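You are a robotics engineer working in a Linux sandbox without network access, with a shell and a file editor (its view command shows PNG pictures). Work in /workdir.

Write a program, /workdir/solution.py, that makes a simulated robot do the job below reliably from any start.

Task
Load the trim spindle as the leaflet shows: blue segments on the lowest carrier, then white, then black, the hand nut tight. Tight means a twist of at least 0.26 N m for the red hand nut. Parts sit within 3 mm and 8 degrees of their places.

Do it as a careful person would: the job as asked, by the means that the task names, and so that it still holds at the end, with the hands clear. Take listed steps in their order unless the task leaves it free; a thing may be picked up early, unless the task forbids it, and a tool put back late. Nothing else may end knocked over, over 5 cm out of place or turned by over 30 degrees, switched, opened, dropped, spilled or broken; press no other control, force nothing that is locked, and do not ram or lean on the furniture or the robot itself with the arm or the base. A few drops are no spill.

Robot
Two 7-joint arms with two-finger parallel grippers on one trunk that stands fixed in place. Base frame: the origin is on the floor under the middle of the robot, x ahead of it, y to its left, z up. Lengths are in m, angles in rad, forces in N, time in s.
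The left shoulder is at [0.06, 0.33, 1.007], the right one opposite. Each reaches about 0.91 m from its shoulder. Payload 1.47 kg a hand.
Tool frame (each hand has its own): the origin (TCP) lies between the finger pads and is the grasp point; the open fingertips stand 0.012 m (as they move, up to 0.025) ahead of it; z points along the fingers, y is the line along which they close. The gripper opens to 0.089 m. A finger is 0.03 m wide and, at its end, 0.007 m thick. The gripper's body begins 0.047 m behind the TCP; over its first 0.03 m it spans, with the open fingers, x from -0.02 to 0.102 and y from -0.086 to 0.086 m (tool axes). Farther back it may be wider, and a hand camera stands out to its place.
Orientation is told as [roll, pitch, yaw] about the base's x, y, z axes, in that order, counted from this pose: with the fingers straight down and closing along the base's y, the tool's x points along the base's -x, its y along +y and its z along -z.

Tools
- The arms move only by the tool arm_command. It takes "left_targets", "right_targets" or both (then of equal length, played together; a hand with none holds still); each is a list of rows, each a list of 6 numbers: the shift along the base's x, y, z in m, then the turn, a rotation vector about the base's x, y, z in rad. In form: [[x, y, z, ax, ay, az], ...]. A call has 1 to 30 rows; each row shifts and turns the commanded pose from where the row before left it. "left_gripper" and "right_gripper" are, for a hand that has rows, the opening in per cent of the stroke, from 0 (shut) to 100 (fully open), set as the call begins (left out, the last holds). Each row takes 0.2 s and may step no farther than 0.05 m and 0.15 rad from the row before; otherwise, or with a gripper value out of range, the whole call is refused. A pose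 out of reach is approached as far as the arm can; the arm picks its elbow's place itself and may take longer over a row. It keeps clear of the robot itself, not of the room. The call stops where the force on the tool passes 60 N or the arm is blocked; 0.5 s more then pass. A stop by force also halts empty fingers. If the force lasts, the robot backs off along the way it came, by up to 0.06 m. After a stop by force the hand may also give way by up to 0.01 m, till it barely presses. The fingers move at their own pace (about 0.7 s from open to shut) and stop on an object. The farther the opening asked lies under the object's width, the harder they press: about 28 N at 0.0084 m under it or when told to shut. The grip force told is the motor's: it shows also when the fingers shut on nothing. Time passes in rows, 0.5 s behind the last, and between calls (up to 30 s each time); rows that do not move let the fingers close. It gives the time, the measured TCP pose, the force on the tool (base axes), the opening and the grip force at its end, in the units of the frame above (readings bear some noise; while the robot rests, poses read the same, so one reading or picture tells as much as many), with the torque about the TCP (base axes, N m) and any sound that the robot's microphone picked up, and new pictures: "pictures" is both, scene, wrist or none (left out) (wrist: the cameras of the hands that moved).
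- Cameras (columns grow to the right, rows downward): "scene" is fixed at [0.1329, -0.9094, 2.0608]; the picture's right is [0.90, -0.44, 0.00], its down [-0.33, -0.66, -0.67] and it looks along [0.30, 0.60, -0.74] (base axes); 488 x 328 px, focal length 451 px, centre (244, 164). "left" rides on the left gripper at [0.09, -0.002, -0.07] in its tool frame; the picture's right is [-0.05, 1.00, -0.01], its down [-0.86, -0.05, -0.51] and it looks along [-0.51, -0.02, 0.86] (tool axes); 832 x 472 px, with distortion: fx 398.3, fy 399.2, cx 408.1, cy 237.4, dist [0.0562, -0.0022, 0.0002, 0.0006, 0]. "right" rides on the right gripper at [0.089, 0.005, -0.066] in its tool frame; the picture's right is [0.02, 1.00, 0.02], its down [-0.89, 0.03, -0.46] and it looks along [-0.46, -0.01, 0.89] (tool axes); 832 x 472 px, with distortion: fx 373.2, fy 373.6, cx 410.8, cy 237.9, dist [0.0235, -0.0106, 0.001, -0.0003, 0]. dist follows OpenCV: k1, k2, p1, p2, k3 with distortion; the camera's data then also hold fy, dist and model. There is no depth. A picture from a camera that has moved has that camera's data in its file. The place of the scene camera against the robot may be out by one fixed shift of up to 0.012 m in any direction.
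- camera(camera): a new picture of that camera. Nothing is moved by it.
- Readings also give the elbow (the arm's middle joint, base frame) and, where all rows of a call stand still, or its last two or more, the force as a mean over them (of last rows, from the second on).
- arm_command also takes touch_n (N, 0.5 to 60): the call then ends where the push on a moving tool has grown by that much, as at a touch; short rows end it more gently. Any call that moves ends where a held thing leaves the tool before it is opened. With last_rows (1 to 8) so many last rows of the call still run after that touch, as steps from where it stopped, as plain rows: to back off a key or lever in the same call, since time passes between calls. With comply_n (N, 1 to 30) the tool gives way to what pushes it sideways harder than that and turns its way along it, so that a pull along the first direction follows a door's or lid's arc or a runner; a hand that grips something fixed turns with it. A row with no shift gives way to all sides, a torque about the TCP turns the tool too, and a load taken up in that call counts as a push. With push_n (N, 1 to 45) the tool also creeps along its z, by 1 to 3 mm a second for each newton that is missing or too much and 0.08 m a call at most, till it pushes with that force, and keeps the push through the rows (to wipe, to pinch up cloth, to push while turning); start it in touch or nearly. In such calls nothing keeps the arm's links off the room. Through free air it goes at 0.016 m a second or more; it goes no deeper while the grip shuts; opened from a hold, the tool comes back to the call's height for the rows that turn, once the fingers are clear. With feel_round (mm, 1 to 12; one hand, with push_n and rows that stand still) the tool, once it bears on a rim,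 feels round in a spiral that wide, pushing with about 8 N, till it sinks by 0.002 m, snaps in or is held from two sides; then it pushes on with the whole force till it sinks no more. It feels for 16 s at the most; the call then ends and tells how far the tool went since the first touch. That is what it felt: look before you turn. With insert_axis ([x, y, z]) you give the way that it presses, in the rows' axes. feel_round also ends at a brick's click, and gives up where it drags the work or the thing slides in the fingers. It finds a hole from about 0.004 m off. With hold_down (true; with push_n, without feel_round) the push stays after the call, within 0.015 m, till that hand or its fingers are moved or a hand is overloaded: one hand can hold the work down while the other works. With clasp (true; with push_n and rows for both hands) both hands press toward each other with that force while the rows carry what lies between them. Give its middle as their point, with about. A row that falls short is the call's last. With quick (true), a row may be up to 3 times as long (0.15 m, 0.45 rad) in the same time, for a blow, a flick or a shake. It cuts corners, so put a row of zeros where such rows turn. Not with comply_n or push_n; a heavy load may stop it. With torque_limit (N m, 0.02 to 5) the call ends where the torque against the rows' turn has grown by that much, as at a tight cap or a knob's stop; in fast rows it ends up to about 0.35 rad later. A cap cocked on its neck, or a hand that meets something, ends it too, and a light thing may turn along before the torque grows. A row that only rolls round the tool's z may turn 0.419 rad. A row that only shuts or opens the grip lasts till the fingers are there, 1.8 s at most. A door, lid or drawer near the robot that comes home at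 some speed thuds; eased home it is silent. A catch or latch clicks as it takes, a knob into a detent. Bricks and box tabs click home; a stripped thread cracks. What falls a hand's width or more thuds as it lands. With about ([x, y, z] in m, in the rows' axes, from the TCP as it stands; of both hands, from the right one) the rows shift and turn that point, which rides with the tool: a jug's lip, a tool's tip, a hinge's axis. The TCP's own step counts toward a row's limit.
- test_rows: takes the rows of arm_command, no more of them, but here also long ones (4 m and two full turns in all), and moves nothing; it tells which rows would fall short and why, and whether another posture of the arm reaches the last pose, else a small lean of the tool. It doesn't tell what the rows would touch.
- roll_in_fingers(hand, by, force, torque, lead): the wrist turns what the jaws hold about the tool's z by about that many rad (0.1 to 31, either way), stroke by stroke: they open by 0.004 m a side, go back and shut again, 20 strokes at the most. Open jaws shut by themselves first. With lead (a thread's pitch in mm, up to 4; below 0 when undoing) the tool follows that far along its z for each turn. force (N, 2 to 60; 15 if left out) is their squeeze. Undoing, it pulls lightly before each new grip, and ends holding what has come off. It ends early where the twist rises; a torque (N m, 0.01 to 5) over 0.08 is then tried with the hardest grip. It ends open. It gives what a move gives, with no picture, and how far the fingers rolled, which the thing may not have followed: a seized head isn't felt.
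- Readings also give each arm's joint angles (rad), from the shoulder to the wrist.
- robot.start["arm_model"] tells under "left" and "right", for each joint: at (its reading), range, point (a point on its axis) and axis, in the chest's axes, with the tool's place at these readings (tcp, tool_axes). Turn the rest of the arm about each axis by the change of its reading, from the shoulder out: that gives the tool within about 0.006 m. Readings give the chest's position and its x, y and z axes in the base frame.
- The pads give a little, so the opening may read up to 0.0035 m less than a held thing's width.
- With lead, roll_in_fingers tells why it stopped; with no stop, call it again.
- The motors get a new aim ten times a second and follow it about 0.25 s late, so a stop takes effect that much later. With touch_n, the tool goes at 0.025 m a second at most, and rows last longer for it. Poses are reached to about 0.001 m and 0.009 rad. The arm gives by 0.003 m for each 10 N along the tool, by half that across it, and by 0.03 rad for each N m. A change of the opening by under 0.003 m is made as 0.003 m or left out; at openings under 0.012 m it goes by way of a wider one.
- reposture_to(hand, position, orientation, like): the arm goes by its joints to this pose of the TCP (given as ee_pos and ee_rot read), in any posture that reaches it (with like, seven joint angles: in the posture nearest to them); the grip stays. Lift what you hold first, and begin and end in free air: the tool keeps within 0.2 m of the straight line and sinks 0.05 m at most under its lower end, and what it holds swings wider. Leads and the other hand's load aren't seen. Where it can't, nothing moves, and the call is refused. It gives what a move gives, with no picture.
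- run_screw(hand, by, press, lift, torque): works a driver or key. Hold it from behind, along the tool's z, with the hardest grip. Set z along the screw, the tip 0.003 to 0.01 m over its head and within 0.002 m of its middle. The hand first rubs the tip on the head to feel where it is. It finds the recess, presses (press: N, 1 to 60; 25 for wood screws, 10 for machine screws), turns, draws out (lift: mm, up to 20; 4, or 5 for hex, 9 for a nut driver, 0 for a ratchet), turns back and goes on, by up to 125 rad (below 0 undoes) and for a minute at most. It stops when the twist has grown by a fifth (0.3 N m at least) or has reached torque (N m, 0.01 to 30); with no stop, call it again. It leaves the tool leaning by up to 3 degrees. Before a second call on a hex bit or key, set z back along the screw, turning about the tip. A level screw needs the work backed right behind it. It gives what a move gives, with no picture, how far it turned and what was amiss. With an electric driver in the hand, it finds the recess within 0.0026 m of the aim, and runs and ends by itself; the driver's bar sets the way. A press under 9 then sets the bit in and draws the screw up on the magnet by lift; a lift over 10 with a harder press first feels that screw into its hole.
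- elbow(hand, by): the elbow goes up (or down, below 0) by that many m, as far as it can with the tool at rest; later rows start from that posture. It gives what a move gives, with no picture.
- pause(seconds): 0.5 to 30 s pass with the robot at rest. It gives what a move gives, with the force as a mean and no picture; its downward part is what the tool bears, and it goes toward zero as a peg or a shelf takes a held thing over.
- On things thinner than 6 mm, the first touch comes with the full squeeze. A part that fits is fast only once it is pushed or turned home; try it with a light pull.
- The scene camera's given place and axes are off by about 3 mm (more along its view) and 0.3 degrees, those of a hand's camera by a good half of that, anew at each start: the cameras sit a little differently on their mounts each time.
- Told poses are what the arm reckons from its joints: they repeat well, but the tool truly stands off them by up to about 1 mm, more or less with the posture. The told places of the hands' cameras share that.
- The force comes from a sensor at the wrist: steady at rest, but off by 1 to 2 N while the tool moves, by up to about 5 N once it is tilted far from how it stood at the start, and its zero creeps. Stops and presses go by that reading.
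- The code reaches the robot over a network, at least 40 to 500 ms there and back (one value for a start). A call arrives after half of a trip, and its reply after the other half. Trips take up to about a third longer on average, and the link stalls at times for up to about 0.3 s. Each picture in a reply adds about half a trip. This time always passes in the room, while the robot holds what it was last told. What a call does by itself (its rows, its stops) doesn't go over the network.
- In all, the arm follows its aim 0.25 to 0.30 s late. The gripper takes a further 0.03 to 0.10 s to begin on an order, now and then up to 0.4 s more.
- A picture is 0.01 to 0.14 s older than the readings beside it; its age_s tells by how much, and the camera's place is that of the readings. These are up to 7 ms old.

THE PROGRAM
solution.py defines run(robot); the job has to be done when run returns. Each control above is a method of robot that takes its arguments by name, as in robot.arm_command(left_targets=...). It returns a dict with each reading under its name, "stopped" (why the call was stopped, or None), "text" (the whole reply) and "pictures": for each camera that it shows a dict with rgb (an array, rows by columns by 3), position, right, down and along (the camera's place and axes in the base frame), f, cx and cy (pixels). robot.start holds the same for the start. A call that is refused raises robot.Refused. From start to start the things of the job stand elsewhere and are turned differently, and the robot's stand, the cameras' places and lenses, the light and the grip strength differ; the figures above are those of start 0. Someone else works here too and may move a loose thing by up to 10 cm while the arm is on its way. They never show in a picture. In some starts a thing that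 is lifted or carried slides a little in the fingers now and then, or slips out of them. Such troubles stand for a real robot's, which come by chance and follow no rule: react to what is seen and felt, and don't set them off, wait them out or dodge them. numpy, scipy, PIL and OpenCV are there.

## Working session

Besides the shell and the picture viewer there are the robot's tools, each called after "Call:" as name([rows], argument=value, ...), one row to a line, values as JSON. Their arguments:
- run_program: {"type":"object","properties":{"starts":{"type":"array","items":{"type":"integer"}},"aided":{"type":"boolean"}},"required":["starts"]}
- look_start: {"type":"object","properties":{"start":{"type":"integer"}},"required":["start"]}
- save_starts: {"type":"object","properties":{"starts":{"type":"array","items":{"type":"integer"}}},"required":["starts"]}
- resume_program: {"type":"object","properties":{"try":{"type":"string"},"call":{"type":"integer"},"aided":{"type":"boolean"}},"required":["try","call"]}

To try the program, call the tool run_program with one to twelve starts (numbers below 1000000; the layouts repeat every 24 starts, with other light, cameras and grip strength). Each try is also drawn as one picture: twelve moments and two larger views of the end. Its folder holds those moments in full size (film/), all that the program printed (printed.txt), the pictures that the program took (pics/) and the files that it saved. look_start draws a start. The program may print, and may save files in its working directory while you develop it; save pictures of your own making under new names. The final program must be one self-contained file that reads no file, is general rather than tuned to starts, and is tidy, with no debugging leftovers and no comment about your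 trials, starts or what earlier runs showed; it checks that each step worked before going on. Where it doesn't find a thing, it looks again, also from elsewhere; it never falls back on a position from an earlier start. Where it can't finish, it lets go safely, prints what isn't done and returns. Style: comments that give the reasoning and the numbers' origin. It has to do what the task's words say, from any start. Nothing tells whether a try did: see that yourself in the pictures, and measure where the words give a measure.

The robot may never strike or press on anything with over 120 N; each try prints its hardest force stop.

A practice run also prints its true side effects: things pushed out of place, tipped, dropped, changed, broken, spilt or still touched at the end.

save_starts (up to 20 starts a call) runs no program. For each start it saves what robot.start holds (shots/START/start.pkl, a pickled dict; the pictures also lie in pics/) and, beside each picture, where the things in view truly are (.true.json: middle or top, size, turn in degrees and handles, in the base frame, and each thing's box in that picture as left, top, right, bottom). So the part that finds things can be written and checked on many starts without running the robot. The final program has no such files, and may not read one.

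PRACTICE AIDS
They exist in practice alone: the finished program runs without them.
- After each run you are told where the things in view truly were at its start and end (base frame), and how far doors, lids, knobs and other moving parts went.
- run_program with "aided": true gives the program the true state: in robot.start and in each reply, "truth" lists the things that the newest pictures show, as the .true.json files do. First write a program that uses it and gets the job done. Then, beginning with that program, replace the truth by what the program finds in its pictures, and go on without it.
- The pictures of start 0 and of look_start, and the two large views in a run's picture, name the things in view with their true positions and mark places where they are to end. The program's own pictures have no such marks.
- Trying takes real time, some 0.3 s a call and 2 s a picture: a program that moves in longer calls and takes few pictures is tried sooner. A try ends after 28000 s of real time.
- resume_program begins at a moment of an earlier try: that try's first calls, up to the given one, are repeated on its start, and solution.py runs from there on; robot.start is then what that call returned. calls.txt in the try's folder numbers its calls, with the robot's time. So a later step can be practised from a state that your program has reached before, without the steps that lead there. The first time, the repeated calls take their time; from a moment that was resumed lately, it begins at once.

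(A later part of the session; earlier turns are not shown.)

```bash
cd /workdir; cat src/a_geometry.py
```

```text
"""Load the trim spindle in the leaflet's order: carrier, four blue segments, carrier,
four white, carrier, four black, then the hand nut, tight.

Everything is found with the hand cameras, by fitting the parts' edges to the pictures.
A part is looked at again just before it is gripped, and once more in the fingers
together with its place. Touch and a picture tell whether it went home. What lies where
no hand can take it straight to its place is first set down somewhere handier.

Poses are 4 x 4 matrices in the base frame, lengths are in m and angles in rad.
"""
import copy
from collections import namedtuple
from functools import lru_cache
from itertools import product

import cv2
import numpy as np
from scipy import ndimage, optimize
from scipy.spatial.transform import Rotation

MM = 1e-3
DEG = np.pi / 180
QUARTER = np.pi / 2
HANDS = ("left", "right")
TIERS = ("blue", "white", "black")      # from the lowest carrier up


# ------------------------------------------------------------------------------- poses

def pose(shift=(0, 0, 0), turn=(0, 0, 0)):
    T = np.eye(4)
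    T[:3, :3] = cv2.Rodrigues(np.array(turn, float))[0]
    T[:3, 3] = shift
    return T


def yawed(angle):
    return pose(turn=(0, 0, angle))


def raised(T, height):
    return pose((0, 0, height)) @ T


def at_height(T, z):
    T = T.copy()
    T[..., 2, 3] = z
    return T


def apply(T, points):
    return np.asarray(points) @ T[:3, :3].T + T[:3, 3]


def local(T, points):
    return (np.asarray(points) - T[:3, 3]) @ T[:3, :3]


def turn_of(T):
    return Rotation.from_matrix(T[:3, :3]).as_rotvec()


def yaw_of(T):
    """The turn about the vertical that is left when any lean is taken out."""
    return np.arctan2(T[1, 0] - T[0, 1], T[0, 0] + T[1, 1])


def levelled(T):
    return pose(T[:3, 3], (0, 0, yaw_of(T)))


def tilt_of(T):
    return np.arccos(np.clip(T[2, 2], -1, 1))


def apart(A, B):
    """Distance between two poses as seen from above."""
    return np.linalg.norm((A - B)[..., :2, 3], axis=-1)


def wrap(angle, period=2 * np.pi):
    return (angle + period / 2) % period - period / 2


def unit(v):
    return v / np.maximum(np.linalg.norm(v, axis=-1, keepdims=True), 1e-12)


inv = np.linalg.inv


# ------------------------------------------------------------------- the parts' shapes
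# Sizes are in mm, measured in close pictures, for a set whose stand is 120 mm across.
# The whole set comes some per cent larger or smaller; that scale is found at run time.
# An edge is a row of samples, each with its place and its direction.

def polar(r, angle, z):
    return r * np.cos(angle), r * np.sin(angle), z


def arc(r, z, count, half=np.pi):
    a = half * ((np.arange(count) + 0.5) * 2 / count - 1)
    return np.c_[r * np.cos(a), r * np.sin(a), 0 * a + z, -np.sin(a), np.cos(a), 0 * a]


def line(p, q, count=5):
    p, q = np.array(p, float), np.array(q, float)
    along = np.linspace(0.15, 0.85, count)[:, None]     # corners blur, so they are left out
    return np.c_[p + (q - p) * along, np.tile(unit(q - p), (count, 1))]


def square(half, z):
    corners = [polar(half * 2 ** 0.5, (k + 0.5) * QUARTER, z) for k in range(5)]
    return np.vstack([line(p, q) for p, q in zip(corners, corners[1:])])


# A segment is a band 10.9 wide round a radius of 52.1. Its end faces stand at 31 degrees
# to its middle and 2.65 off its centre, which lies 47.9 behind the outer corners.
BAND_RADIUS, BAND_HALF, END_ANGLE, END_OFFSET, BAND_CENTRE = 52.1, 5.45, 31 * DEG, 2.65, -47.9


def on_band(angle, z, outward=0.0):
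    return np.add(polar(BAND_RADIUS + outward, angle, z), (BAND_CENTRE, 0, 0))


def band_corners(grown):
    """The inner and outer corner: angle, and distance from the band's middle line."""
    return [(END_ANGLE + np.arcsin((END_OFFSET + grown) / (BAND_RADIUS + out)), out)
            for out in (-BAND_HALF - grown, BAND_HALF + grown)]


def band(grown, z):
    corners = band_corners(grown)
    sides = np.vstack([arc(BAND_RADIUS + out, z, 16, 0.95 * a) for a, out in corners])
    sides[:, 0] += BAND_CENTRE
    ends = [line(*[on_band(s * a, z, out) for a, out in corners]) for s in (1, -1)]
    return np.vstack([sides, *ends])


def outside_band(x, y):
    r, angle = np.hypot(x - BAND_CENTRE, y), np.arctan2(abs(y), x - BAND_CENTRE)
    return np.maximum(abs(r - BAND_RADIUS) - BAND_HALF, r * np.sin(angle - END_ANGLE) - END_OFFSET)


def fourfold(edges):
    return np.vstack([apply(yawed(k * QUARTER), edges.reshape(-1, 3)).reshape(-1, 6)
                      for k in range(4)])


class Segment:
    """Origin: on the underside, midway between the outer corners; x points outward."""
    name = "segment"
    radius, height, grip_width = 33.0, 12.9, 63.0
    outline_z, period = 11.25, 2 * np.pi    # both its flat sides have a chamfer
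    rolls = (0, 50, -50, 90, -90)           # degrees about y at which it comes to rest
    rounds = []
    edges = np.vstack([band(-0.95, 0), band(0, 1.65), band(0, 11.25), band(-0.95, 12.9)]
                      + [line(on_band(s * a, 0, out), on_band(s * a, 12.9, out))
                         for a, out in band_corners(0) for s in (1, -1)])
    skin = np.array([on_band(a * DEG, 12.9) for a in range(-28, 29, 4)])
    core = skin * (1, 1, 0.5)
    chamfer = band(-0.6, 12.35)[:, :3]
    # Two rings close round it, so that from any side one of them isn't hidden by it.
    halo = np.array([band(5, z)[:, :3] for z in (0, 12)])

    @staticmethod
    def inside(x, y, z):
        chamfer = np.interp(z, (0, 1.65, 11.25, 12.9), (0.95, 0, 0, 0.95))
        return (z > 0) & (z < 12.9) & (outside_band(x, y) < -chamfer)


class Carrier:
    """A plate with four pockets, each a segment's band grown by its play, and a round hub
    with a square bore."""
    name = "carrier"
    radius, height, grip_width = 61.9, 32.0, 30.0
    outline_z, period = 6.1, QUARTER
    pocket, play = (44.45, 0, 3.1), 1.2     # where the origin of a seated segment lies
    rolls = (0,)
    rounds = [(14.75, 6.1, 31.2)]
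    edges = np.vstack([arc(61.9, 0, 72), arc(61.9, 6.1, 96), arc(14.6, 6.1, 24),
                       arc(14.95, 31.2, 32), square(6.4, 31.2),
                       fourfold(np.vstack([band(play, 3), band(play, 0)]) + (*pocket, 0, 0, 0))])
    skin = arc(34, 6.1, 24)[:, :3]
    core = skin * (1, 1, 0.5)

    @staticmethod
    def inside(x, y, z):
        r, out, aside = np.hypot(x, y), np.maximum(abs(x), abs(y)), np.minimum(abs(x), abs(y))
        in_pocket = outside_band(out - Carrier.pocket[0], aside) < Carrier.play
        plate = (r < 61.9) & (z < np.where(in_pocket, 3.1, 6.1))
        return (z > 0) & (plate | (r < 14.55) & (z < 31.2)) & (out > 6.4)


class Stand:
    """A chamfered foot, a square post with a chamfered end, and an M8 stud."""
    name = "stand"
    radius, height, grip_width = 60.0, 126.0, 12.0
    outline_z, period = 12.0, QUARTER
    foot, shoulder = 16.0, 110.0
    rounds = [(3.8, 110, 125)]
    edges = np.vstack([arc(60, 0, 64), arc(60, 12, 80), arc(56, 16, 48), square(6, 16),
                       square(6, 108), square(4.1, 110), arc(3, 126, 10)]
                      + [line((x, y, 8), (x, y, 120), 24) for x in (6, -6) for y in (6, -6)])
    skin = arc(42, 16, 24)[:, :3]

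    @staticmethod
    def inside(x, y, z):
        r = np.hypot(x, y)
        foot = (z < 16) & (r < np.interp(z, (12, 16), (60, 56)))
        post = (z < 110) & (np.maximum(abs(x), abs(y)) < np.interp(z, (108, 110), (6, 4.1)))
        stud = (z < 126) & (r < np.interp(z, (125, 126), (3.75, 3)))
        return (z > 0) & (foot | post | stud)


class Nut:
    """A faceted knob, taken as round, on a narrower collar."""
    name = "nut"
    radius, height, grip_width = 18.4, 20.0, 37.0
    outline_z, period = 20.0, None
    pitch = 1.25                        # M8
    rolls = (0, 55, 90, 180)            # on its collar, aslant, on its rim, on its head
    rounds = [(18.4, 9, 20)]
    edges = np.vstack([arc(18.4, 20, 56), arc(18.4, 9, 42), arc(4.15, 20, 20),
                       arc(12.05, 0, 28), arc(4.15, 0, 20)])
    skin = arc(11, 20, 12)[:, :3]
    core = skin * (1, 1, 0.5)

    @staticmethod
    def inside(x, y, z):
        r = np.hypot(x, y)
        return (z > 0) & (z < 20) & (r > 4.15) & (r < np.where(z > 9, 18.35, 12))


class Fingertips:
    """The outline that the fully open fingers show their camera, in the tool frame."""
    radius, height, middle = 55.0, 12.0, (0, 0, 11)
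    rounds = []
    edges = np.vstack([edge for s in (1, -1) for edge in (
        line((-14, s * 44.4, 11.27), (14, s * 44.4, 11.27), 12),
        line((15, s * 46.2, 11.07), (15, s * 52, 11.07), 6),
        line((15, s * 51.96, -2), (15, s * 51.96, 12), 8),
        line((-14.58, s * 44.4, -18), (-14.58, s * 44.4, 10), 10))])

    @staticmethod
    def inside(x, y, z):
        return np.zeros(x.shape, bool)


class Part:
    def __init__(self, shape, T, scale, colour=None):
        self.shape, self.T, self.scale, self.colour = shape, T, scale, colour
        self.seen_from = np.inf         # the distance of the closest look at it
        self.astray = False             # it has fallen, and not upright onto the bench

    def __str__(self):
        return f"{self.colour} segment" if self.shape is Segment else self.shape.name

    def at(self, T):
        return Part(self.shape, T, self.scale, self.colour)

    def size(self, nominal_mm):
        return np.multiply(nominal_mm, self.scale * MM)

    def points(self, nominal_mm):
        return apply(self.T, self.size(nominal_mm))

    def middle(self):
        return self.points((0, 0, self.shape.outline_z))

    def hull(self):
        """Points all over the part, for checking clearances."""
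        return self.points(np.vstack([self.shape.edges[:, :3], self.shape.skin]))

    def roll(self):
        """How far it has rolled over about its y axis, which for a segment is its chord."""
        return np.arctan2(-self.T[2, 0], self.T[2, 2])

    def unrolled(self):
        """The pose, in the part's frame, that it would have in its place without that roll."""
        half, across = self.size(self.shape.height / 2), pose(turn=(0, self.roll(), 0))
        low = apply(across, self.size(self.shape.edges[:, :3]) - (0, 0, half))[:, 2].min()
        return pose((0, 0, half)) @ inv(across) @ pose((0, 0, low))

    def surround(self):
        """A ring of points on the bench, outside the part's own shadow."""
        return self.points(arc(self.shape.radius + 16, 0, 48)[:, :3])

    def contains(self, points):
        p = local(self.T, points) / self.size(1)
        near = ((abs(p[..., 0]) < self.shape.radius) & (abs(p[..., 1]) < self.shape.radius)
                & (p[..., 2] < self.shape.height))
        near[near] = self.shape.inside(*p[near].T)
        return near


# -------------------------------------------------------------------- the hand's shape

STROKE = 0.0888
DOWN = pose(turn=(0, np.pi, 0))         # the tool's axes at roll = pitch = yaw = 0


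def fingertip(opening):
    """How far the tips stand ahead of the TCP. They swing on links of 55 mm, which gives
    the 12 mm (open) and 25 mm (at the most) that the robot's data name."""
    return np.sqrt(0.055 ** 2 - (opening / 2 - 0.0091) ** 2) - 0.030


def hand_boxes(opening):
    """The hand as boxes (low corner, high corner) in the tool frame, from the robot's data
    and from pictures that one hand took of the other. The first six move with the jaws."""
    half, tip = opening / 2 / MM, fingertip(opening) / MM
    jaw = [((-15, half, tip - 15), (15, half + 7.5, tip)),                  # fingertip
           ((-16, half, tip - 45), (16, half + 13, tip - 15)),              # finger
           ((-16, half - 3, tip - 100), (16, half + 50, tip - 42))]         # links
    mirrored = [((a[0], -b[1], a[2]), (b[0], -a[1], b[2])) for a, b in jaw]
    fixed = [((-23, -52, -78), (33, 52, -47)),                              # palm
             ((-38, -52, -160), (42, 52, -78)),                             # body
             ((-52, -18, -118), (-28, 18, -75)),                            # box on its back
             ((33, -10, -125), (70, 10, -80)),                              # camera's arm
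             ((65, -24, -100), (110, 24, -54)),                             # camera
             ((-55, -55, -290), (55, 55, -160))]                            # wrist
    return np.array(jaw + mirrored + fixed) * MM


@lru_cache
def hand_points(opening):
    """Points all over those boxes, so close that not even the stud could pass between."""
    points = []
    for low, high in hand_boxes(opening):
        ticks = [np.linspace(a, b, 2 + int((b - a) / 0.011)) for a, b in zip(low, high)]
        grid = np.stack(np.meshgrid(*ticks), axis=-1).reshape(-1, 3)
        points.append(grid[((grid == low) | (grid == high)).any(1)])
    return np.vstack(points)


def gap_to_boxes(points, boxes):
    """Each point's distance from the nearest box, along the axes; below 0 inside one."""
    gap = np.full(points.shape[:-1], np.inf)
    for low, high in boxes:
        off = np.maximum(low - points, points - high)
        gap = np.minimum(gap, np.maximum(np.maximum(off[..., 0], off[..., 1]), off[..., 2]))
    return gap
```

```bash
cd /workdir; ls runs | tail -8; cat dev/hooks.py; cat dev/x_drop2.py; for s in 23 13; do echo == $s; cat runs/021_start$s/printed.txt | tail -20; done
```

```text
020_start14
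020_start15
020_start16
020_start17
021_start13
021_start18
021_start19
021_start23
import pickle, time, traceback
np.set_printoptions(precision=2, suppress=True, linewidth=200)
_S = dict(n=0, job=None)
_log = open('log.txt', 'w')
def _fmt(a):
    if isinstance(a, np.ndarray) and a.shape == (4, 4):
        return f'{np.round(a[:3,3]*1e3,1)}mm {np.round(turn_of(a)/DEG,1)}deg'
    if isinstance(a, Move):
        g = a.grip
        return (f'{a.part} at {np.round(a.part.T[:2,3],3).tolist()} {yaw_of(a.part.T)/DEG:.0f} {a.hand.name} lean {g.lean/DEG:.0f} w {g.width*1e3:.0f} tw {g.twist/DEG:.0f} '
                + ('SEAT' if a.seat is not None else f'-> {np.round(a.place[:2,3],3).tolist()} {yaw_of(a.place)/DEG:.0f}'))
    if isinstance(a, (float, np.floating)): return f'{a:.4g}'
    return str(a)[:150]
def LOG(*a):
    job = _S['job']; t = max(h.reading.get('clock', 0) for h in job.hands) if job else 0
    _log.write(f'{t:6.1f} v{_S["n"]-1} ' + ' '.join(map(_fmt, a)) + '\n'); _log.flush()
_look = Hand.look
def _look2(self):
    v = _look(self); d = dict(v.__dict__); d['rgb'] = d['rgb'].astype(np.float16); d['held'] = []
    sc = _S['job'].scene
    if sc: d['parts'] = [(p.shape.name, p.T, p.scale, p.colour, w) for w, ps in (('loose', sc.loose), ('stack', sc.stack), ('stand', [sc.stand]), ('held', [self.held])) for p in ps if p]
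    d['truth'] = _S.get('truth')
    pickle.dump(d, open(f'v{_S["n"]}.pkl', 'wb')); _S['n'] += 1
    return v
Hand.look = _look2
_init = Job.__init__
def _init2(self, robot): _init(self, robot); _S['job'] = self
Job.__init__ = _init2
_print = print
def print(*a): LOG('PRINT', *a); _print(*a)
_calls = open('calls_log.txt', 'w')
class _Proxy:
    def __init__(s, r): s._r = r; s._n = 0
    def __getattr__(s, k):
        f = getattr(s._r, k)
        if k in ('start', 'Refused'): return f
        def g(**kw):
            s._n += 1
            h = kw.get('hand') or kw.get('camera') or ('left' if 'left_targets' in kw else 'right')
            d = {a: (f'{len(b)}x{np.round(np.sum(b,0)*[1e3,1e3,1e3,57.3,57.3,57.3],1).tolist()}' if a.endswith('targets') else b) for a, b in kw.items() if a not in ('like','hand','position','orientation')}
            try: r = f(**kw)
            except Exception as e:
                _calls.write(f'{s._n} {k} {d} REFUSED {e}\n'); raise
            if k == 'camera': _S['truth'] = r.get('truth')
            else:
                _calls.write(f'{s._n} {r.get("clock")} {k[:3]} {d} -> {np.round(np.array(r[h+"_ee_pos"])*1e3,1)} {np.round(np.array(r[h+"_ee_rot"])*57.3,1)} F{r[h+"_force"]} T{r[h+"_wrist_torque"]} w{r[h+"_width"]} g{r[h+"_gripper_force"]} {r["stopped"] or ""}'
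                             + (' TEXT ' + r['text'].replace('\n', ' | ') if 'push_n' in kw or k.startswith('roll') or 'thud' in r['text'] else '') + '\n'); _calls.flush()
            return r
        return g
_run = run
def run(robot): _run(_Proxy(robot))
_carry = Job.carry; _rng = []
def _carry2(self, hand, place):
    if not _rng: _rng.append(np.random.default_rng(int(self.scene.stand.T[0,3]*1e6)))
    rng = _rng[0]; part = hand.held
    if rng.random() > {Segment: 0.2, Carrier: 0.3, Nut: 0.5}[part.shape] or _S.get('last') == len(self.scene.stack): return _carry(self, hand, place)
    _S['last'] = len(self.scene.stack)
    goal = place @ inv(part.T); way = [*self.low_way(hand, goal), goal]
    k = rng.integers(1, len(way) + 1)
    hand.go(*way[:k], rests=0, touch_n=10); at = hand.T @ part.T; hand.held = None
    hand.jaws(hand.read('width') + 0.006)
    raise Setback(f'DROP {part} h {(at[2,3]-self.scene.bench)*1e3:.0f} r {apart(at, self.scene.stand.T)*1e3:.0f}')
Job.carry = _carry2
== 23
Setback: DROP blue segment h 23 r 183.
Setback: DROP blue segment h 20 r 252.
Setback: DROP black segment h 28 r 219.
Not finished: too many tries have brought nothing.
== 13
Setback: DROP carrier h 125 r 63.
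Setback: DROP carrier h 25 r 159.
Setback: the stand has been moved.
Setback: DROP blue segment h 23 r 320.
Setback: the fingers have no proper hold of the black segment.
Not finished: too many tries have brought nothing.
```

```bash
cd /workdir; ls runs/021_start23 | head -20; grep -v "^.\{0,12\}\(track\|held\|seated\|down\|post\)" runs/021_start23/log.txt | cut -c1-220 | head -90
```

```text
calls.txt
calls_log.txt
film
film.png
log.txt
pics
printed.txt
solution.py
v0.pkl
v1.pkl
v10.pkl
v11.pkl
v12.pkl
v13.pkl
v14.pkl
v15.pkl
v16.pkl
v17.pkl
v18.pkl
v19.pkl
  44.2 v7 tri 0.74 0.9748 []
  69.3 v10 mount 53 7 [1.  0.  1.5]mm [ 0.1 -0.1  0.1]deg 0.453 0.2119 [ 0.46 -0.69 -0.22]
 100.8 v13 mount 42 7 [ 0.1 -0.1 -1.4]mm [-0.2 -0.1  0.1]deg 0.7676 0.2307 [-0.18 -0.43 -0.36]
 100.8 v13 felt 0.7423 0.9737 0.0001
 100.8 v13 MOVE stand at [0.685, 0.114] -9 left lean 0 w 12 tw 0 -> [0.6, 0.098] 16
 124.9 v14 short [ 2.7  4.1 -2.8]mm [0.  0.  0.5]deg
 134.3 v16 MOVE carrier at [0.611, 0.246] 11 left lean 0 w 29 tw 0 SEAT
 144.4 v17 way 41 0.1436 [ 50  50  63  63  63  63 152 170 170 170 170 170 170 172]
 167.2 v19 MOVE blue segment at [0.595, -0.033] -2 right lean -9 w 61 tw 0 SEAT
 181.7 v20 way 21 0.08681 [50 50 50 55 55 55 55]
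 197.9 v22 MOVE blue segment at [0.545, -0.235] 3 right lean -9 w 61 tw 0 SEAT
 219.7 v23 PRINT Setback: DROP blue segment h 23 r 183.
 273.1 v34 coarse [(np.float64(0.56), [0.546, -0.06, 0.751]), (np.float64(0.56), [0.555, -0.069, 0.751]), (np.float64(0.56), [0.546, -0.06, 0.751])]
 321.2 v37 examine blue segment [np.float64(0.6), np.float64(0.6), np.float64(0.59), np.float64(0.59)] [546.  -60.2 751.6]mm [ 28.6  88.2 -41.2]deg
 321.2 v37 MOVE blue segment at [0.775, 0.051] -7 left lean 48 w 13 tw 25 -> [0.664, 0.21] 23
 364.4 v38 way 32 0.1968 [50 50 50 50 50 50 50 50 50 50 57]
 380.0 v39 MOVE blue segment at [0.665, 0.209] 23 left lean -9 w 61 tw 0 SEAT
 402.2 v40 way 23 0.09835 [50 50 50 56 56 56 56 65]
 417.0 v42 MOVE blue segment at [0.684, -0.135] -19 right lean 0 w 13 tw 0 -> [0.664, -0.126] -49
 443.3 v43 PRINT Setback: DROP blue segment h 20 r 252.
 480.2 v50 examine blue segment [np.float64(0.7), np.float64(0.7), np.float64(0.7), np.float64(0.7)] [ 686.4 -138.1  743. ]mm [  1.    1.9 -18.3]deg
 480.2 v50 MOVE blue segment at [0.686, -0.138] -18 right lean 0 w 13 tw 0 -> [0.664, -0.126] -48
 524.0 v51 way 9 0.02561 [50 50 50]
 532.4 v52 MOVE blue segment at [0.664, -0.125] -48 right lean -9 w 61 tw 0 SEAT
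 555.6 v53 way 34 0.3001 [50 50 50 50 50 51 51 51 51 54 56 65]
 578.9 v55 MOVE white segment at [0.519, -0.079] -160 left lean 20 w 61 tw 0 -> [0.664, -0.126] 170
 612.2 v56 way 32 0.1526 [58 58 58 56 52 52 52 52 52 52 52]
 626.6 v57 MOVE white segment at [0.518, 0.008] 14 left lean 0 w 61 tw 0 -> [0.552, 0.226] 14
 669.8 v58 way 32 0.2406 [50 50 50 50 50 50 50 50 54 54 54]
 687.5 v59 MOVE black segment at [0.558, -0.141] 3 left lean 0 w 61 tw 0 -> [0.536, -0.014] -87
 727.8 v60 way 35 0.1301 [50 51 51 52 55 55 55 55 55 50 50 50]
 743.2 v61 MOVE black segment at [0.536, -0.015] -87 left lean 0 w 61 tw 0 -> [0.552, -0.142] 153
 782.9 v62 way 28 0.1302 [50 50 50 52 55 55 55 55 50 50]
 795.6 v63 MOVE black segment at [0.552, -0.142] 152 left lean 0 w 61 tw 0 -> [0.536, -0.014] 152
 839.7 v64 PRINT Setback: DROP black segment h 28 r 219.
 875.8 v71 examine black segment [np.float64(0.69), np.float64(0.69), np.float64(0.69), np.float64(0.68)] [ 563.8 -116.3  742.9]mm [ -0.8  -0.1 154.3]deg
 875.8 v71 MOVE black segment at [0.564, -0.116] 154 left lean 0 w 61 tw 0 -> [0.712, 0.162] 154
 921.2 v72 way 32 0.3236 [50 50 50 50 50 50 50 50 50 50 51]
 942.1 v73 MOVE black segment at [0.64, -0.045] -24 right lean 0 w 61 tw 0 -> [0.552, -0.142] -24
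 986.8 v74 way 28 0.1316 [50 50 50 50 50 50 50 50 50 51]
 999.2 v75 MOVE black segment at [0.552, -0.142] -24 left lean 0 w 61 tw 0 -> [0.632, -0.046] 6
1047.3 v76 way 27 0.1248 [50 50 50 50 50 50 50 50 50]
1060.4 v77 MOVE black segment at [0.632, -0.047] 6 left lean 0 w 61 tw 0 -> [0.552, -0.142] 126
1100.1 v78 way 27 0.1249 [50 50 50 50 50 50 50 50 50]
1113.1 v79 MOVE black segment at [0.552, -0.142] 126 left lean 0 w 61 tw 0 -> [0.632, -0.046] 126
1150.7 v80 way 27 0.1245 [50 50 50 50 50 50 50 50 50]
1163.0 v81 MOVE black segment at [0.632, -0.046] 126 left lean 0 w 61 tw 0 -> [0.552, -0.142] 126
1199.7 v82 way 27 0.1263 [50 50 50 50 50 50 50 50 50]
1212.7 v83 MOVE black segment at [0.552, -0.142] 126 left lean 0 w 61 tw 0 -> [0.632, -0.046] 126
1250.2 v84 way 27 0.1246 [50 50 50 50 50 50 50 50 50]
1263.1 v85 MOVE black segment at [0.632, -0.046] 126 left lean 0 w 61 tw 0 -> [0.552, -0.142] 126
1300.8 v86 way 27 0.1242 [50 50 50 50 50 50 50 50 50]
1313.3 v87 PRINT Not finished: too many tries have brought nothing.
```

```bash
cd /workdir; cat dev/off.py dev/show.py; grep -v "^.\{0,12\}\(track\|held\|seated\|down\|post\|way\)" runs/021_start13/log.txt | cut -c1-170 | sed 's/np.float64//g' | tail -42
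```

```text
import sys,time,pickle,glob
for f in sorted(glob.glob('/workdir/src/*.py')): exec(compile(open(f).read(),f,'exec'))
from survey import truth
np.set_printoptions(precision=3,suppress=True,linewidth=170)
def loadv(f):
    v=View.__new__(View); v.__dict__=pickle.load(open(f,'rb')); v.held=[Part({c.name:c for c in (Segment,Carrier,Nut)}[n],v.tool@T,s,c) for n,T,s,c,w in getattr(v,'parts',[]) if w=='held']; v.rgb=v.rgb.astype(np.float32); return v
class FakeRobot:
    def __init__(s,n): s.start=pickle.load(open(f'/workdir/shots/{n%24}/start.pkl','rb'))
def draw(sc):
    im=np.zeros(sc.clear.shape+(3,),np.uint8); im[sc.clear]=110
    for p in sc.parts: im[cells_of(p.hull())]={'red':(0,80,255),'blue':(255,80,0),'white':(255,255,255),'black':(0,0,0)}[p.colour]
    return im[::-1,::-1].copy()
def LOG(*a): pass
from off import *
SH={c.name:c for c in (Segment,Carrier,Stand,Nut)}
def parts_of(v,*which):
    return [Part(SH[n],(v.tool@T if w=='held' else T),s,c) for n,T,s,c,w in getattr(v,'parts',[]) if not which or w in which]
def overlay(v,parts=None,gain=1.0):
    im=np.ascontiguousarray((v.rgb*gain).clip(0,255).astype(np.uint8)[:,:,::-1]); P=parts_of(v) if parts is None else parts
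    for p in P:
        for x,y in visible_edges(p,v,[q for q in P if q is not p])[0]: im[int(round(y)),int(round(x))]=(0,255,0)
    return np.ascontiguousarray(im[::-1,::-1])
if __name__=='__main__':
    d=glob.glob(f'/workdir/runs/{sys.argv[1]}')[0]; ims=[]
    for n in sys.argv[2:]:
        im=overlay(loadv(f'{d}/v{n.rstrip("r")}.pkl'),[] if n.endswith('r') else None,1.2); cv2.putText(im,n,(5,15),0,0.5,(0,255,255)); ims.append(im)
    if len(ims)>1 and len(ims)%2: ims.append(ims[0]*0)
    cv2.imwrite('/workdir/dev/m1.png',np.vstack([np.hstack(ims[i:i+2]) for i in range(0,len(ims),2)]))
 448.1 v64 coarse [((0.54), [0.866, 0.314, 0.739]), ((0.44), [0.748, 0.184, 0.739]), ((0.4), [0.865, 0.307, 0.745])]
 477.8 v67 examine carrier [(0.36), (0.36), (0.33), (0.32)] [857.8 315.9 743.8]mm [-0.2  4.1 81.8]deg
 499.4 v70 examine carrier [(0.31), (0.28), (0.28), (0.27)] [740.  185.9 746.8]mm [3.2 3.1 6.8]deg
 556.8 v81 coarse [((0.41), [0.863, 0.316, 0.743]), ((0.36), [0.864, 0.314, 0.748]), ((0.36), [0.747, 0.181, 0.744])]
 586.0 v84 examine carrier [(0.36), (0.31), (0.31), (0.31)] [858.4 314.7 742.9]mm [ 2.6  1.6 -2.7]deg
 607.5 v87 examine carrier [(0.31), (0.3), (0.28), (0.28)] [741.5 181.8 744.1]mm [-0.   3.2  7.8]deg
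 671.3 v100 coarse [((0.53), [0.866, 0.314, 0.739]), ((0.42), [0.865, 0.313, 0.743]), ((0.31), [0.859, 0.299, 0.76])]
 699.9 v103 examine carrier [(0.4), (0.32), (0.32), (0.31)] [860.3 314.1 741.7]mm [ 2.2  1.4 -5.6]deg
 721.3 v106 examine carrier [(0.3), (0.28), (0.27), (0.25)] [739.6 185.5 747. ]mm [2.3 3.6 6.2]deg
 774.7 v117 coarse [((0.39), [0.747, 0.182, 0.742]), ((0.36), [0.862, 0.317, 0.746]), ((0.32), [0.864, 0.309, 0.75])]
 803.9 v120 examine carrier [(0.27), (0.27), (0.27), (0.27)] [740.  191.3 750.4]mm [-3.5  7.9  6.5]deg
 824.9 v123 examine carrier [(0.37), (0.32), (0.3), (0.3)] [858.3 314.4 743.2]mm [ 2.1  1.8 -4.7]deg
 824.9 v123 MOVE carrier at [0.748, 0.185] 7 left lean 0 w 28 tw 0 SEAT
 911.6 v137 coarse [((0.64), [0.585, 0.122, 0.747]), ((0.64), [0.585, 0.122, 0.747]), ((0.64), [0.585, 0.122, 0.747])]
 941.8 v140 examine carrier [(0.66), (0.66), (0.66), (0.66)] [585.  122.2 746.2]mm [-5.4 -1.5 -2.8]deg
 941.8 v140 MOVE carrier at [0.585, 0.122] -3 left lean 0 w 28 tw 0 -> [0.648, 0.194] -3
 960.5 v140 PRINT Setback: DROP carrier h 25 r 159.
 983.1 v144 examine carrier [(0.7), (0.7), (0.7), (0.7)] [647.2 194.2 734.8]mm [ 0.2 -0.1 86.4]deg
 983.1 v144 MOVE blue segment at [0.567, -0.171] -171 left lean -9 w 58 tw 0 SEAT
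1015.6 v146 PRINT Setback: the stand has been moved.
1039.6 v148 MOVE blue segment at [0.685, -0.085] 163 right lean -9 w 58 tw 0 SEAT
1083.7 v152 MOVE blue segment at [0.729, 0.05] -154 left lean -9 w 58 tw 0 SEAT
1119.2 v155 MOVE blue segment at [0.73, -0.134] 23 right lean 20 w 58 tw 0 -> [0.552, -0.158] 83
1148.6 v157 MOVE blue segment at [0.553, -0.159] 83 left lean -9 w 58 tw 0 SEAT
1185.5 v160 MOVE blue segment at [0.748, -0.351] 18 right lean 0 w 58 tw 0 -> [0.568, -0.174] 108
1206.7 v161 PRINT Setback: DROP blue segment h 23 r 320.
1254.4 v171 examine blue segment [(0.5), (0.5), (0.5), (0.5)] [ 675.6 -247.3  743.2]mm [ 93.9  40.7 -88.8]deg
1254.4 v171 MOVE white segment at [0.717, -0.23] -22 right lean 0 w 12 tw 0 -> [0.696, -0.11] -22
1305.6 v173 MOVE white segment at [0.661, -0.295] 157 right lean 0 w 12 tw 0 -> [0.728, -0.19] 157
1337.6 v175 MOVE white segment at [0.728, -0.19] 157 right lean 0 w 58 tw 0 -> [0.728, -0.318] 157
1376.5 v177 MOVE black segment at [0.628, -0.179] -3 right lean 0 w 58 tw 0 -> [0.632, -0.302] -3
1410.5 v179 MOVE black segment at [0.633, -0.302] -3 right lean 0 w 58 tw 0 -> [0.632, -0.174] -3
1432.5 v180 PRINT Setback: the fingers have no proper hold of the black segment.
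1466.1 v187 examine black segment [(0.68), (0.68), (0.68), (0.68)] [ 644.2 -390.8  734.3]mm [ 0.  -0.8 -8. ]deg
1466.1 v187 MOVE white segment at [0.728, -0.318] 157 right lean 0 w 58 tw 0 -> [0.728, -0.19] 157
1523.0 v189 MOVE white segment at [0.729, -0.19] 157 right lean 0 w 58 tw 0 -> [0.728, -0.318] 157
1561.5 v191 MOVE white segment at [0.728, -0.318] 157 right lean 0 w 58 tw 0 -> [0.728, -0.19] 157
1598.6 v193 MOVE white segment at [0.728, -0.19] 157 right lean 0 w 58 tw 0 -> [0.728, -0.318] 157
1637.2 v195 MOVE white segment at [0.728, -0.318] 157 right lean 0 w 58 tw 0 -> [0.728, -0.19] 157
1675.8 v197 MOVE white segment at [0.728, -0.19] 157 right lean 0 w 58 tw 0 -> [0.6, -0.19] 157
1714.7 v199 MOVE white segment at [0.6, -0.191] 157 right lean 0 w 58 tw 0 -> [0.728, -0.19] 157
1751.3 v201 PRINT Not finished: too many tries have brought nothing.
```

```bash
cd /workdir; cat src/b_vision.py
```

```text
# --------------------------------------------------------- fitting a part to a picture

class View:
    """A hand camera's picture, with the poses of the camera, the tool and what it holds."""

    def __init__(self, picture, camera, tool, opening, held):
        self.camera, self.tool, self.opening = camera, tool, opening
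        self.held = [held.at(tool @ held.T)] if held else []
        self.focal = np.array([picture["f"], picture.get("fy", picture["f"])])
        self.centre = np.array([picture["cx"], picture["cy"]])
        self.dist = picture.get("dist", np.zeros(5))
        self.rgb = cv2.GaussianBlur(np.asarray(picture["rgb"], np.float32), (0, 0), 0.6)
        # An edge counts by half when it is three times as steep as the picture's grain.
        grain = np.median(np.linalg.norm(np.diff(self.rgb[::4], axis=1), axis=2))
        self.faint = max(5.0, 3 * grain)

    def moved(self, change):
        view = copy.copy(self)
        view.camera, view.tool, view.held = change @ self.camera, change @ self.tool, []
        return view

    def from_tool(self):
        """The same picture, for fitting what rides with the tool, in the tool frame."""
        return self.moved(inv(self.tool))

    def project(self, points):
        c = local(self.camera, points)
        x, y = (np.clip(c[..., k] / np.maximum(c[..., 2], MM), -1.5, 1.5) for k in (0, 1))
        k1, k2, p1, p2, k3 = self.dist
        rr = x * x + y * y
        gain = 1 + rr * (k1 + rr * (k2 + rr * k3))
        return self.centre + self.focal * np.stack(
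            [x * gain + 2 * p1 * x * y + p2 * (rr + 2 * x * x),
             y * gain + 2 * p2 * x * y + p1 * (rr + 2 * y * y)], axis=-1)

    def frames(self, pixels):
        """Whether pixels lie in the picture, and not right at its border."""
        return ((pixels > 5) & (pixels < np.array(self.rgb.shape[1::-1]) - 6)).all(-1)

    def sees(self, points, parts=()):
        """Whether points are in the picture and hidden by neither fingers nor parts."""
        seen = self.frames(self.project(points))
        points, eye = points[seen], self.camera[:3, 3]
        rays, lengths = unit(eye - points), np.linalg.norm(eye - points, axis=1)
        depths = np.minimum(np.arange(0.06, 0.17, 0.004), lengths[:, None])
        in_hand = local(self.tool, eye - rays[:, None] * depths[..., None])
        hidden = (gap_to_boxes(in_hand, hand_boxes(self.opening)[:6]) < MM).any(1)
        for part in [*parts, *self.held]:       # follow each ray up from the part's underside
            entry = -local(part.T, points)[:, 2] / np.maximum(rays @ part.T[:3, 2], 0.01)
            steps = entry.clip(0)[:, None] + np.geomspace(3e-4, 0.14, 48)
            hidden |= part.contains(points[:, None] + rays[:, None] * steps[..., None]).any(1)
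        seen[seen] = ~hidden
        return seen

    def sample(self, pixels, image=None):
        at = pixels.astype(np.float32).reshape(len(pixels), -1, 2)
        image = self.rgb if image is None else image
        values = cv2.remap(image, at, None, cv2.INTER_CUBIC, borderMode=cv2.BORDER_REPLICATE)
        return values.reshape(pixels.shape[:-1] + image.shape[2:])

    def share(self, mask, points):
        """The share of the points that fall on a mask of the picture."""
        pixels = self.project(points)
        return (self.frames(pixels) & (self.sample(pixels, mask) > 0.5)).mean()

    def shades(self, points):
        """The colours at points, as logarithms, so that a change of light only adds to them."""
        return np.log(self.sample(self.project(points)).clip(0) + 10)


def spread(xy=0.0, z=0.0, tilt=0.0, yaw=0.0, scale=0.0):
    """How far a guessed pose may be out (1 sigma), in mm and degrees."""
    return np.array([xy * MM, xy * MM, z * MM, tilt * DEG, tilt * DEG, yaw * DEG, scale])


def visible_edges(part, view, others):
    """For the part's edge samples that show: pixel, direction across the edge, and how far
    the edge moves that way for a shift, turn or growth of the part."""
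    eye = local(part.T, view.camera[:3, 3]) / part.size(1)
    edges = [part.shape.edges]
    for r, low, high in part.shape.rounds:      # a round wall's outline depends on the eye
        half = np.arccos(min(1.0, r / np.hypot(*eye[:2])))
        for a in np.arctan2(eye[1], eye[0]) + np.array([half, -half]):
            edges.append(line(polar(r, a, low), polar(r, a, high)))
    edges = np.vstack(edges)
    points = part.points(edges[:, :3])
    seen = (view.frames(view.project(points)) if part.shape is Fingertips
            else view.sees(points, [part, *others]))
    edges, points = edges[seen], points[seen]
    pixels = view.project(points)
    moves = (view.project(points[:, None] + part.T[:3, :3].T * 1e-5) - pixels[:, None]) / 1e-5
    across = unit(np.einsum("nk,nkj->nj", edges[:, 3:], moves))[:, ::-1] * (-1, 1)
    shift = np.einsum("nkj,nj->nk", moves, across)
    arm = part.size(edges[:, :3])
    return pixels, across, np.c_[shift, np.cross(arm, shift), (arm * shift).sum(1)]


def edges_near(view, pixels, across, steps):
    """The picture's edges on a short line across each sample: place and strength (0 to 1)."""
    lines = pixels[:, None] + across[:, None] * steps[:, None]
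    along = across[:, None, ::-1] * (1.2, -1.2)
    colours = sum(view.sample(lines + k * along) for k in (-1, 0, 1)) / 3
    slope = np.linalg.norm(colours[:, 2:] - colours[:, :-2], axis=2)
    before, here, after = slope[:, :-2], slope[:, 1:-1], slope[:, 2:]
    peak = (here > before) & (here >= after) & (here > view.faint / 2)
    between = np.where(peak, (before - after) / (before - 2 * here + after - 1e-6), 0) / 4
    return steps[2:-2] + between, peak * here ** 2 / (here ** 2 + view.faint ** 2)


def fit(part, views, doubt, others=()):
    """Move the part, within `doubt` (see spread), till its edges lie on the pictures'.
    Returns how well the pictures bear them out, from 0 to 1."""
    free = doubt > 0
    moved = np.zeros(free.sum())        # in units of the doubt
    for searching in (True, False):
        samples = [(view, *visible_edges(part, view, others)) for view in views]
        samples = [s for s in samples if len(s[1]) >= 20]
        if not samples:
            return 0.0
        slope = np.vstack([s[3] for s in samples])[:, free] * doubt[free]
        reach = 6 + searching * min(50, int(2.5 * np.linalg.norm(slope, axis=1).max()))
        steps = np.arange(-reach, reach + 0.1, 0.5)
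        place, strength = map(np.vstack, zip(*(edges_near(*s[:3], steps) for s in samples)))
        seeds = likely_moves(slope, strength, reach) if searching else [0 * moved]
        strongest = np.argsort(-strength, axis=1)[:, :4 + reach // 4]
        place, strength = (np.take_along_axis(a, strongest, 1) for a in (place, strength))
        results = [settle(slope, place, strength, seed, moved) for seed in seeds]
        support, move = max(results, key=lambda r: r[0] - 0.002 * r[1] @ r[1])
        moved += move
        change = np.zeros(7)
        change[free] = move * doubt[free]
        part.T = part.T @ pose(change[:3], change[3:6])
        part.scale *= 1 + change[6]
    return support


def likely_moves(slope, strength, reach):
    """Of many moves spread over the doubt, the few that bring most samples near an edge."""
    blur = max(2.0, reach / 8)
    near = ndimage.gaussian_filter1d(ndimage.maximum_filter1d(strength, int(2 * blur) + 1), blur)
    moves = np.random.default_rng(0).normal(size=(1500, slope.shape[1]))
    rows = np.arange(0, len(slope), 1 + len(slope) // 400)
    columns = np.rint(2 * moves @ slope[rows].T).astype(int) + near.shape[1] // 2
    score = near[rows, np.clip(columns, 0, near.shape[1] - 1)].mean(1)
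    return [0 * moves[0], *moves[np.argsort(-score)[:8]]]


def settle(slope, place, strength, move, moved):
    """Least squares that draws each sample to the edges near it, ever more narrowly."""
    for width in (2.5, 2, 1.5, 1.2, 1, 0.8, 0.7, 0.7, 0.7):     # pixels
        pull = strength * np.exp(-0.5 * ((place - (slope @ move)[:, None]) / width) ** 2)
        total = pull.sum(1)
        weighted = slope.T * total / (total + 0.3) / (2 * width) ** 2
        aim = (pull * place).sum(1) / (total + 1e-9)
        move = np.linalg.solve(weighted @ slope + np.eye(len(move)), weighted @ aim - moved)
    return pull.max(1).mean(), move


# ----------------------------------------------------------- finding parts in a picture

SUPPORTED = 0.4         # a true part's edges are borne out by 0.5 to 0.8, chance ones less
GRID = 1.5 * MM         # a pixel or two in a picture from the lookouts
BENCH_GUESS = 0.75      # a bench's usual height; it serves only till the true one is measured
COLOURS = {Segment: TIERS, Carrier: ("red",), Nut: ("red",), Stand: ("black",)}


def bare_bench(view, known):
    """Where the picture shows bare bench, as an image of 0 and 1: the even stretches that
    take in points known to be bare, and have their colour but for shadows."""
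    columns, rows = view.project(known[view.sees(known)]).astype(int).T
    if len(rows) < 20:
        return np.zeros(view.rgb.shape[:2], np.float32)
    shade = np.log(cv2.GaussianBlur(view.rgb, (0, 0), 1.3) + 10)
    slope = np.linalg.norm(np.hypot(*np.gradient(shade, axis=(0, 1))), axis=2)
    shade -= np.median(shade[rows, columns], axis=0)
    even = ((slope < max(0.02, 3 * np.median(slope[rows, columns])))
            & (np.ptp(shade, axis=2) < 0.16) & (abs(shade[..., 1] + 0.15) < 0.55))
    labels, _ = ndimage.label(ndimage.binary_opening(even, iterations=4))
    share = np.bincount(labels[rows, columns], minlength=labels.max() + 1) / len(rows)
    return ((share > 0.1)[labels] & (labels > 0)).astype(np.float32)


def bench_shade(part, view):
    """The colour of the bench round a part. Judging the part's colours against it takes out
    the light and the camera's cast."""
    surround = part.surround()
    return np.median(view.shades(surround[view.sees(surround)]), axis=0)


def colour_name(against_bench):
    red, green, blue = against_bench
    if abs(red - blue) > 0.4:
        return "red" if red > blue else "blue"      # the carriers' orange counts as red
    return "white" if green > 0.05 else "black"


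def looks_like(part, view):
    """The name of the part's colour, or None if too little of it shows."""
    # Glare can make a black segment's top brighter than the bench, but not its chamfer too.
    skin = part.points(Segment.chamfer if part.shape is Segment else part.shape.skin)
    skin = skin[view.sees(skin)]
    if len(skin) < 8 or view.sees(part.surround()).sum() < 12:
        return None
    name = colour_name(np.median(view.shades(skin), axis=0) - bench_shade(part, view))
    return "black" if name == "white" and part.shape is Stand else name


def stands_out(segment, view):
    """Many a chance edge has a segment's curve, but a true segment is of one colour and has
    bench close round it. Returns the share of its outline for which that holds."""
    if abs(np.diff(view.shades(segment.points(Segment.skin)), axis=0)).max() > 0.3:
        return 0.0
    own, halo = (view.shades(segment.points(points)) - bench_shade(segment, view)
                 for points in (Segment.chamfer, Segment.halo))
    is_bench = (np.ptp(halo, axis=-1) < 0.2) & (halo[..., 1] > -0.7) & (halo[..., 1] < 0.22)
    return (is_bench & (abs(own - halo).max(-1) > 0.12)).any(0).mean()


def grid_pixels(view, x, y, z):
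    return view.project(np.stack(np.broadcast_arrays(x[:, None], y, z), axis=-1))


def flat_edges(views, x, y, z):
    """The pictures' edges laid flat on a grid at this height, where whatever lies that high
    has its true form. They are complex numbers with twice the edge's angle, so it is all
    one which side of an edge is the brighter."""
    field = count = 0
    for view in views:
        pixels = grid_pixels(view, x, y, z)
        pixels_per_cell = (x[1] - x[0]) * view.focal[0] / (view.camera[2, 3] - z)
        flat = view.sample(pixels, cv2.GaussianBlur(view.rgb, (0, 0), 0.3 * pixels_per_cell))
        slope = (cv2.Sobel(flat, -1, 0, 1) + 1j * cv2.Sobel(flat, -1, 1, 0)) / 8
        framed = view.frames(pixels)
        field += framed * (slope ** 2).sum(2) / ((abs(slope) ** 2).sum(2) + view.faint ** 2)
        count += framed
    return (field / np.maximum(count, min(len(views), 2))).astype(np.complex64)


def matches(field, x, y, outline, yaws, least):
    """Where an outline, in mm, fits such edges: (score, x, y, yaw), the best first."""
    at, direction = ((outline[:, k] + 1j * outline[:, k + 1]) for k in (0, 3))
    at = at * MM / (x[1] - x[0])
    half = int(abs(at).max()) + 2
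    scores = []
    for turn in np.exp(1j * yaws):
        kernel = np.zeros((2 * half + 1, 2 * half + 1), np.complex64)
        cells = np.rint([(at * turn).real, (at * turn).imag]).astype(int) + half
        np.add.at(kernel, tuple(cells), -(direction * turn) ** 2 / len(at))
        scores.append(sum(cv2.filter2D(f(field), -1, f(kernel), borderType=cv2.BORDER_CONSTANT)
                          for f in (np.real, np.imag)))
    scores = np.array(scores)
    best = scores.max(0)
    peaks = np.argwhere((best == ndimage.maximum_filter(best, 5)) & (best > least))
    return sorted([(best[i, j], x[i], y[j], yaws[scores[:, i, j].argmax()]) for i, j in peaks])[::-1]


def yaws_of(shape):
    """The turns in which a shape's outline has to be tried."""
    return np.arange(0, shape.period, 7.5 * DEG) if shape in (Segment, Carrier) else np.zeros(1)


def outline_matches(view, shape, bench, scale):
    """Upright poses on the bench where the picture has the shape's outline, the best first."""
    side = np.arange(-0.5, 0.5, GRID)   # farther off, the view is too slanted
    x, y = view.camera[0, 3] + side, view.camera[1, 3] + side
    z = bench + shape.outline_z * scale * MM
    framed = ndimage.binary_dilation(view.frames(grid_pixels(view, x[::10], y[::10], z)))
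    if not framed.any():
        return []
    x, y = x[framed.any(1).repeat(10)[:len(x)]], y[framed.any(0).repeat(10)[:len(y)]]
    outline = shape.edges[np.isclose(shape.edges[:, [2, 5]], (shape.outline_z, 0)).all(1)]
    outline[:, :3] *= scale
    return [pose((*place, bench), (0, 0, yaw)) for _, *place, yaw in matches(
        flat_edges([view], x, y, z), x, y, outline, yaws_of(shape), 0.42)]


def overlap(a, b):
    """Whether two finds take up the same room, so that they can't both be true."""
    (cores, reach), (other_cores, other_reach) = (
        (part.points(Segment.skin), 5.5) if part.shape is Segment
        else (part.T[None, :3, 3], part.shape.radius - 5) for part in (a, b))
    gaps = np.linalg.norm((cores[:, None] - other_cores)[..., :2], axis=-1)
    return gaps.min() < a.size(reach + other_reach)


def find_parts(view, bare, bench, scale):
    """The parts that stand upright on the bench in this picture. Each has bare bench round
    much of it, which the drawings on the leaflet have not."""
    found = []
    for shape in (Carrier, Stand, Nut, Segment):
        finds = []
        for T in outline_matches(view, shape, bench, scale)[:150 if shape is Segment else 20]:
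            part = Part(shape, T, scale)
            if (view.share(bare, part.surround()) < 0.25
                    or any(overlap(part, other) for other in found)
                    or looks_like(part, view) not in COLOURS[shape]
                    or view.sees(part.hull()).mean() < (0.85 if shape is Segment else 0.55)):
                continue
            support = fit_upright(part, [view])
            part.colour = looks_like(part, view)
            if part.colour and shape is Segment:
                support *= stands_out(part, view)
            if support > SUPPORTED and part.colour in COLOURS[shape]:
                finds.append((support, part))
        for _, part in sorted(finds, key=lambda find: -find[0]):
            if not any(overlap(part, other) for other in found):
                found.append(part)
    return found


def fit_upright(part, views, others=()):
    """Fit a part of which the outline has been found."""
    support = fit(part, views, spread(xy=2, yaw=3 if part.shape.period else 0), others)
    if part.shape is Stand:             # its round foot doesn't tell how the post is turned
        trials = [part.at(part.T @ yawed(a * DEG)) for a in range(-30, 60, 15)]
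        supports = [fit(trial, views, spread(xy=0.5, yaw=4), others) for trial in trials]
        support, part.T = max(supports), trials[np.argmax(supports)].T
    return support


def fallen_guesses(part, views, low, high):
    """Scores and poses in which a fallen part might lie, between two corners of a box."""
    x, y = (np.arange(low[k], high[k], GRID) for k in (0, 1))
    fields = {z: flat_edges(views, x, y, z) for z in np.arange(low[2], high[2], 4 * MM)}
    for roll in part.shape.rolls:
        lying = part.at(pose(turn=(0, roll * DEG, 0)))
        places = lying.points(part.shape.edges[:, :3])
        above = places[:, None] + np.geomspace(3e-4, 0.04, 30)[:, None] * (0, 0, 1)
        outline = np.c_[places / MM, apply(lying.T, part.shape.edges[:, 3:])]
        outline = outline[~lying.contains(above).any(1)]
        level = np.percentile(outline[:, 2], 60)
        outline = outline[abs(outline[:, 2] - level) < 6]
        yaws = yaws_of(Segment if roll % 180 else part.shape)
        for z, field in fields.items():
            for score, *place, yaw in matches(field, x, y, outline, yaws, 0.25):
                yield score, pose((*place, z - level * MM), (0, 0, yaw)) @ lying.T


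def triangulate_carrier(views):
    """A carrier that the last picture and an earlier one show, with its size and height.
    One picture alone can't tell a small, near carrier from a large, far one."""
    view, eye = views[-1], views[-1].camera[:3, 3]
    guesses = [Part(Carrier, T, 1, "red") for z in BENCH_GUESS + np.arange(-0.06, 0.06, 0.008)
               for T in outline_matches(view, Carrier, z, 1)[:2]]
    finds = [(fit(part, [view], spread(xy=2, z=3, yaw=3)), part)
             for part in guesses if looks_like(part, view) == "red"]
    for support, part in sorted(finds, key=lambda find: -find[0])[:3]:
        for other in views[:-1]:
            trials = [Part(Carrier, pose((s - 1) * (part.T[:3, 3] - eye)) @ part.T, s, "red")
                      for s in np.arange(0.86, 1.15, 0.02)]
            supports = [fit(trial, [other], spread(xy=1)) for trial in trials]
            best = trials[np.argmax(supports)]
            if min(support, max(supports)) > SUPPORTED and other.sees(best.hull()).mean() > 0.6:
                fit(best, [view, other], spread(xy=4, z=8, yaw=1, scale=0.02))
                return best
    return None


def true_mount(views, parts):
    """Where a camera truly is, in its told pose: there, the pictures agree best on where
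    the parts lie, and show the fingertips where the hand has them."""
    sightings, tips = [], []
    for view in views:
        for index, part in enumerate(parts):
            seen = part.at(part.T)
            if (apart(part.T, view.camera) < 0.3 and view.sees(part.hull()).mean() > 0.9
                    and fit_upright(seen, [view]) > SUPPORTED):
                sightings.append((index, view.camera, local(view.camera, seen.middle()),
                                  seen.middle()[2]))
        seen = Part(Fingertips, np.eye(4), 1)
        if fit(seen, [view.from_tool()], spread(xy=2, z=2)) > 0.6:
            tips.append(local(view.from_tool().camera, seen.points(Fingertips.middle)))
    if not sightings:
        return np.eye(4)
    indices, cameras, bearings, heights = map(np.array, zip(*sightings))
    alike = indices[:, None] == indices

    def mount(x):                       # x counts in the errors that the robot's data name
        return pose(x[:3] * 2 * MM, x[3:] * 0.2 * DEG)

    def misfits(x):
        true = cameras @ mount(x)
        rays = np.einsum("nij,nj->ni", true[:, :3, :3], bearings)
        spots = true[:, :2, 3] + rays[:, :2] * ((heights - true[:, 2, 3]) / rays[:, 2])[:, None]
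        scatter = spots - alike @ spots / alike.sum(1)[:, None]
        tip = Fingertips.middle
        if tips:
            tip = apply(views[0].from_tool().camera @ mount(x), np.median(tips, axis=0)) / MM
        return np.r_[scatter.ravel() / MM, np.subtract(tip, Fingertips.middle) / 0.4, x]

    best = optimize.least_squares(misfits, np.zeros(6), loss="soft_l1").x
    LOG("mount", len(sightings), len(tips), mount(best), misfits(0 * best)[:-9].std(), misfits(best)[:-9].std(), misfits(best)[-9:-6] * 0.4)
    return mount(best)
```

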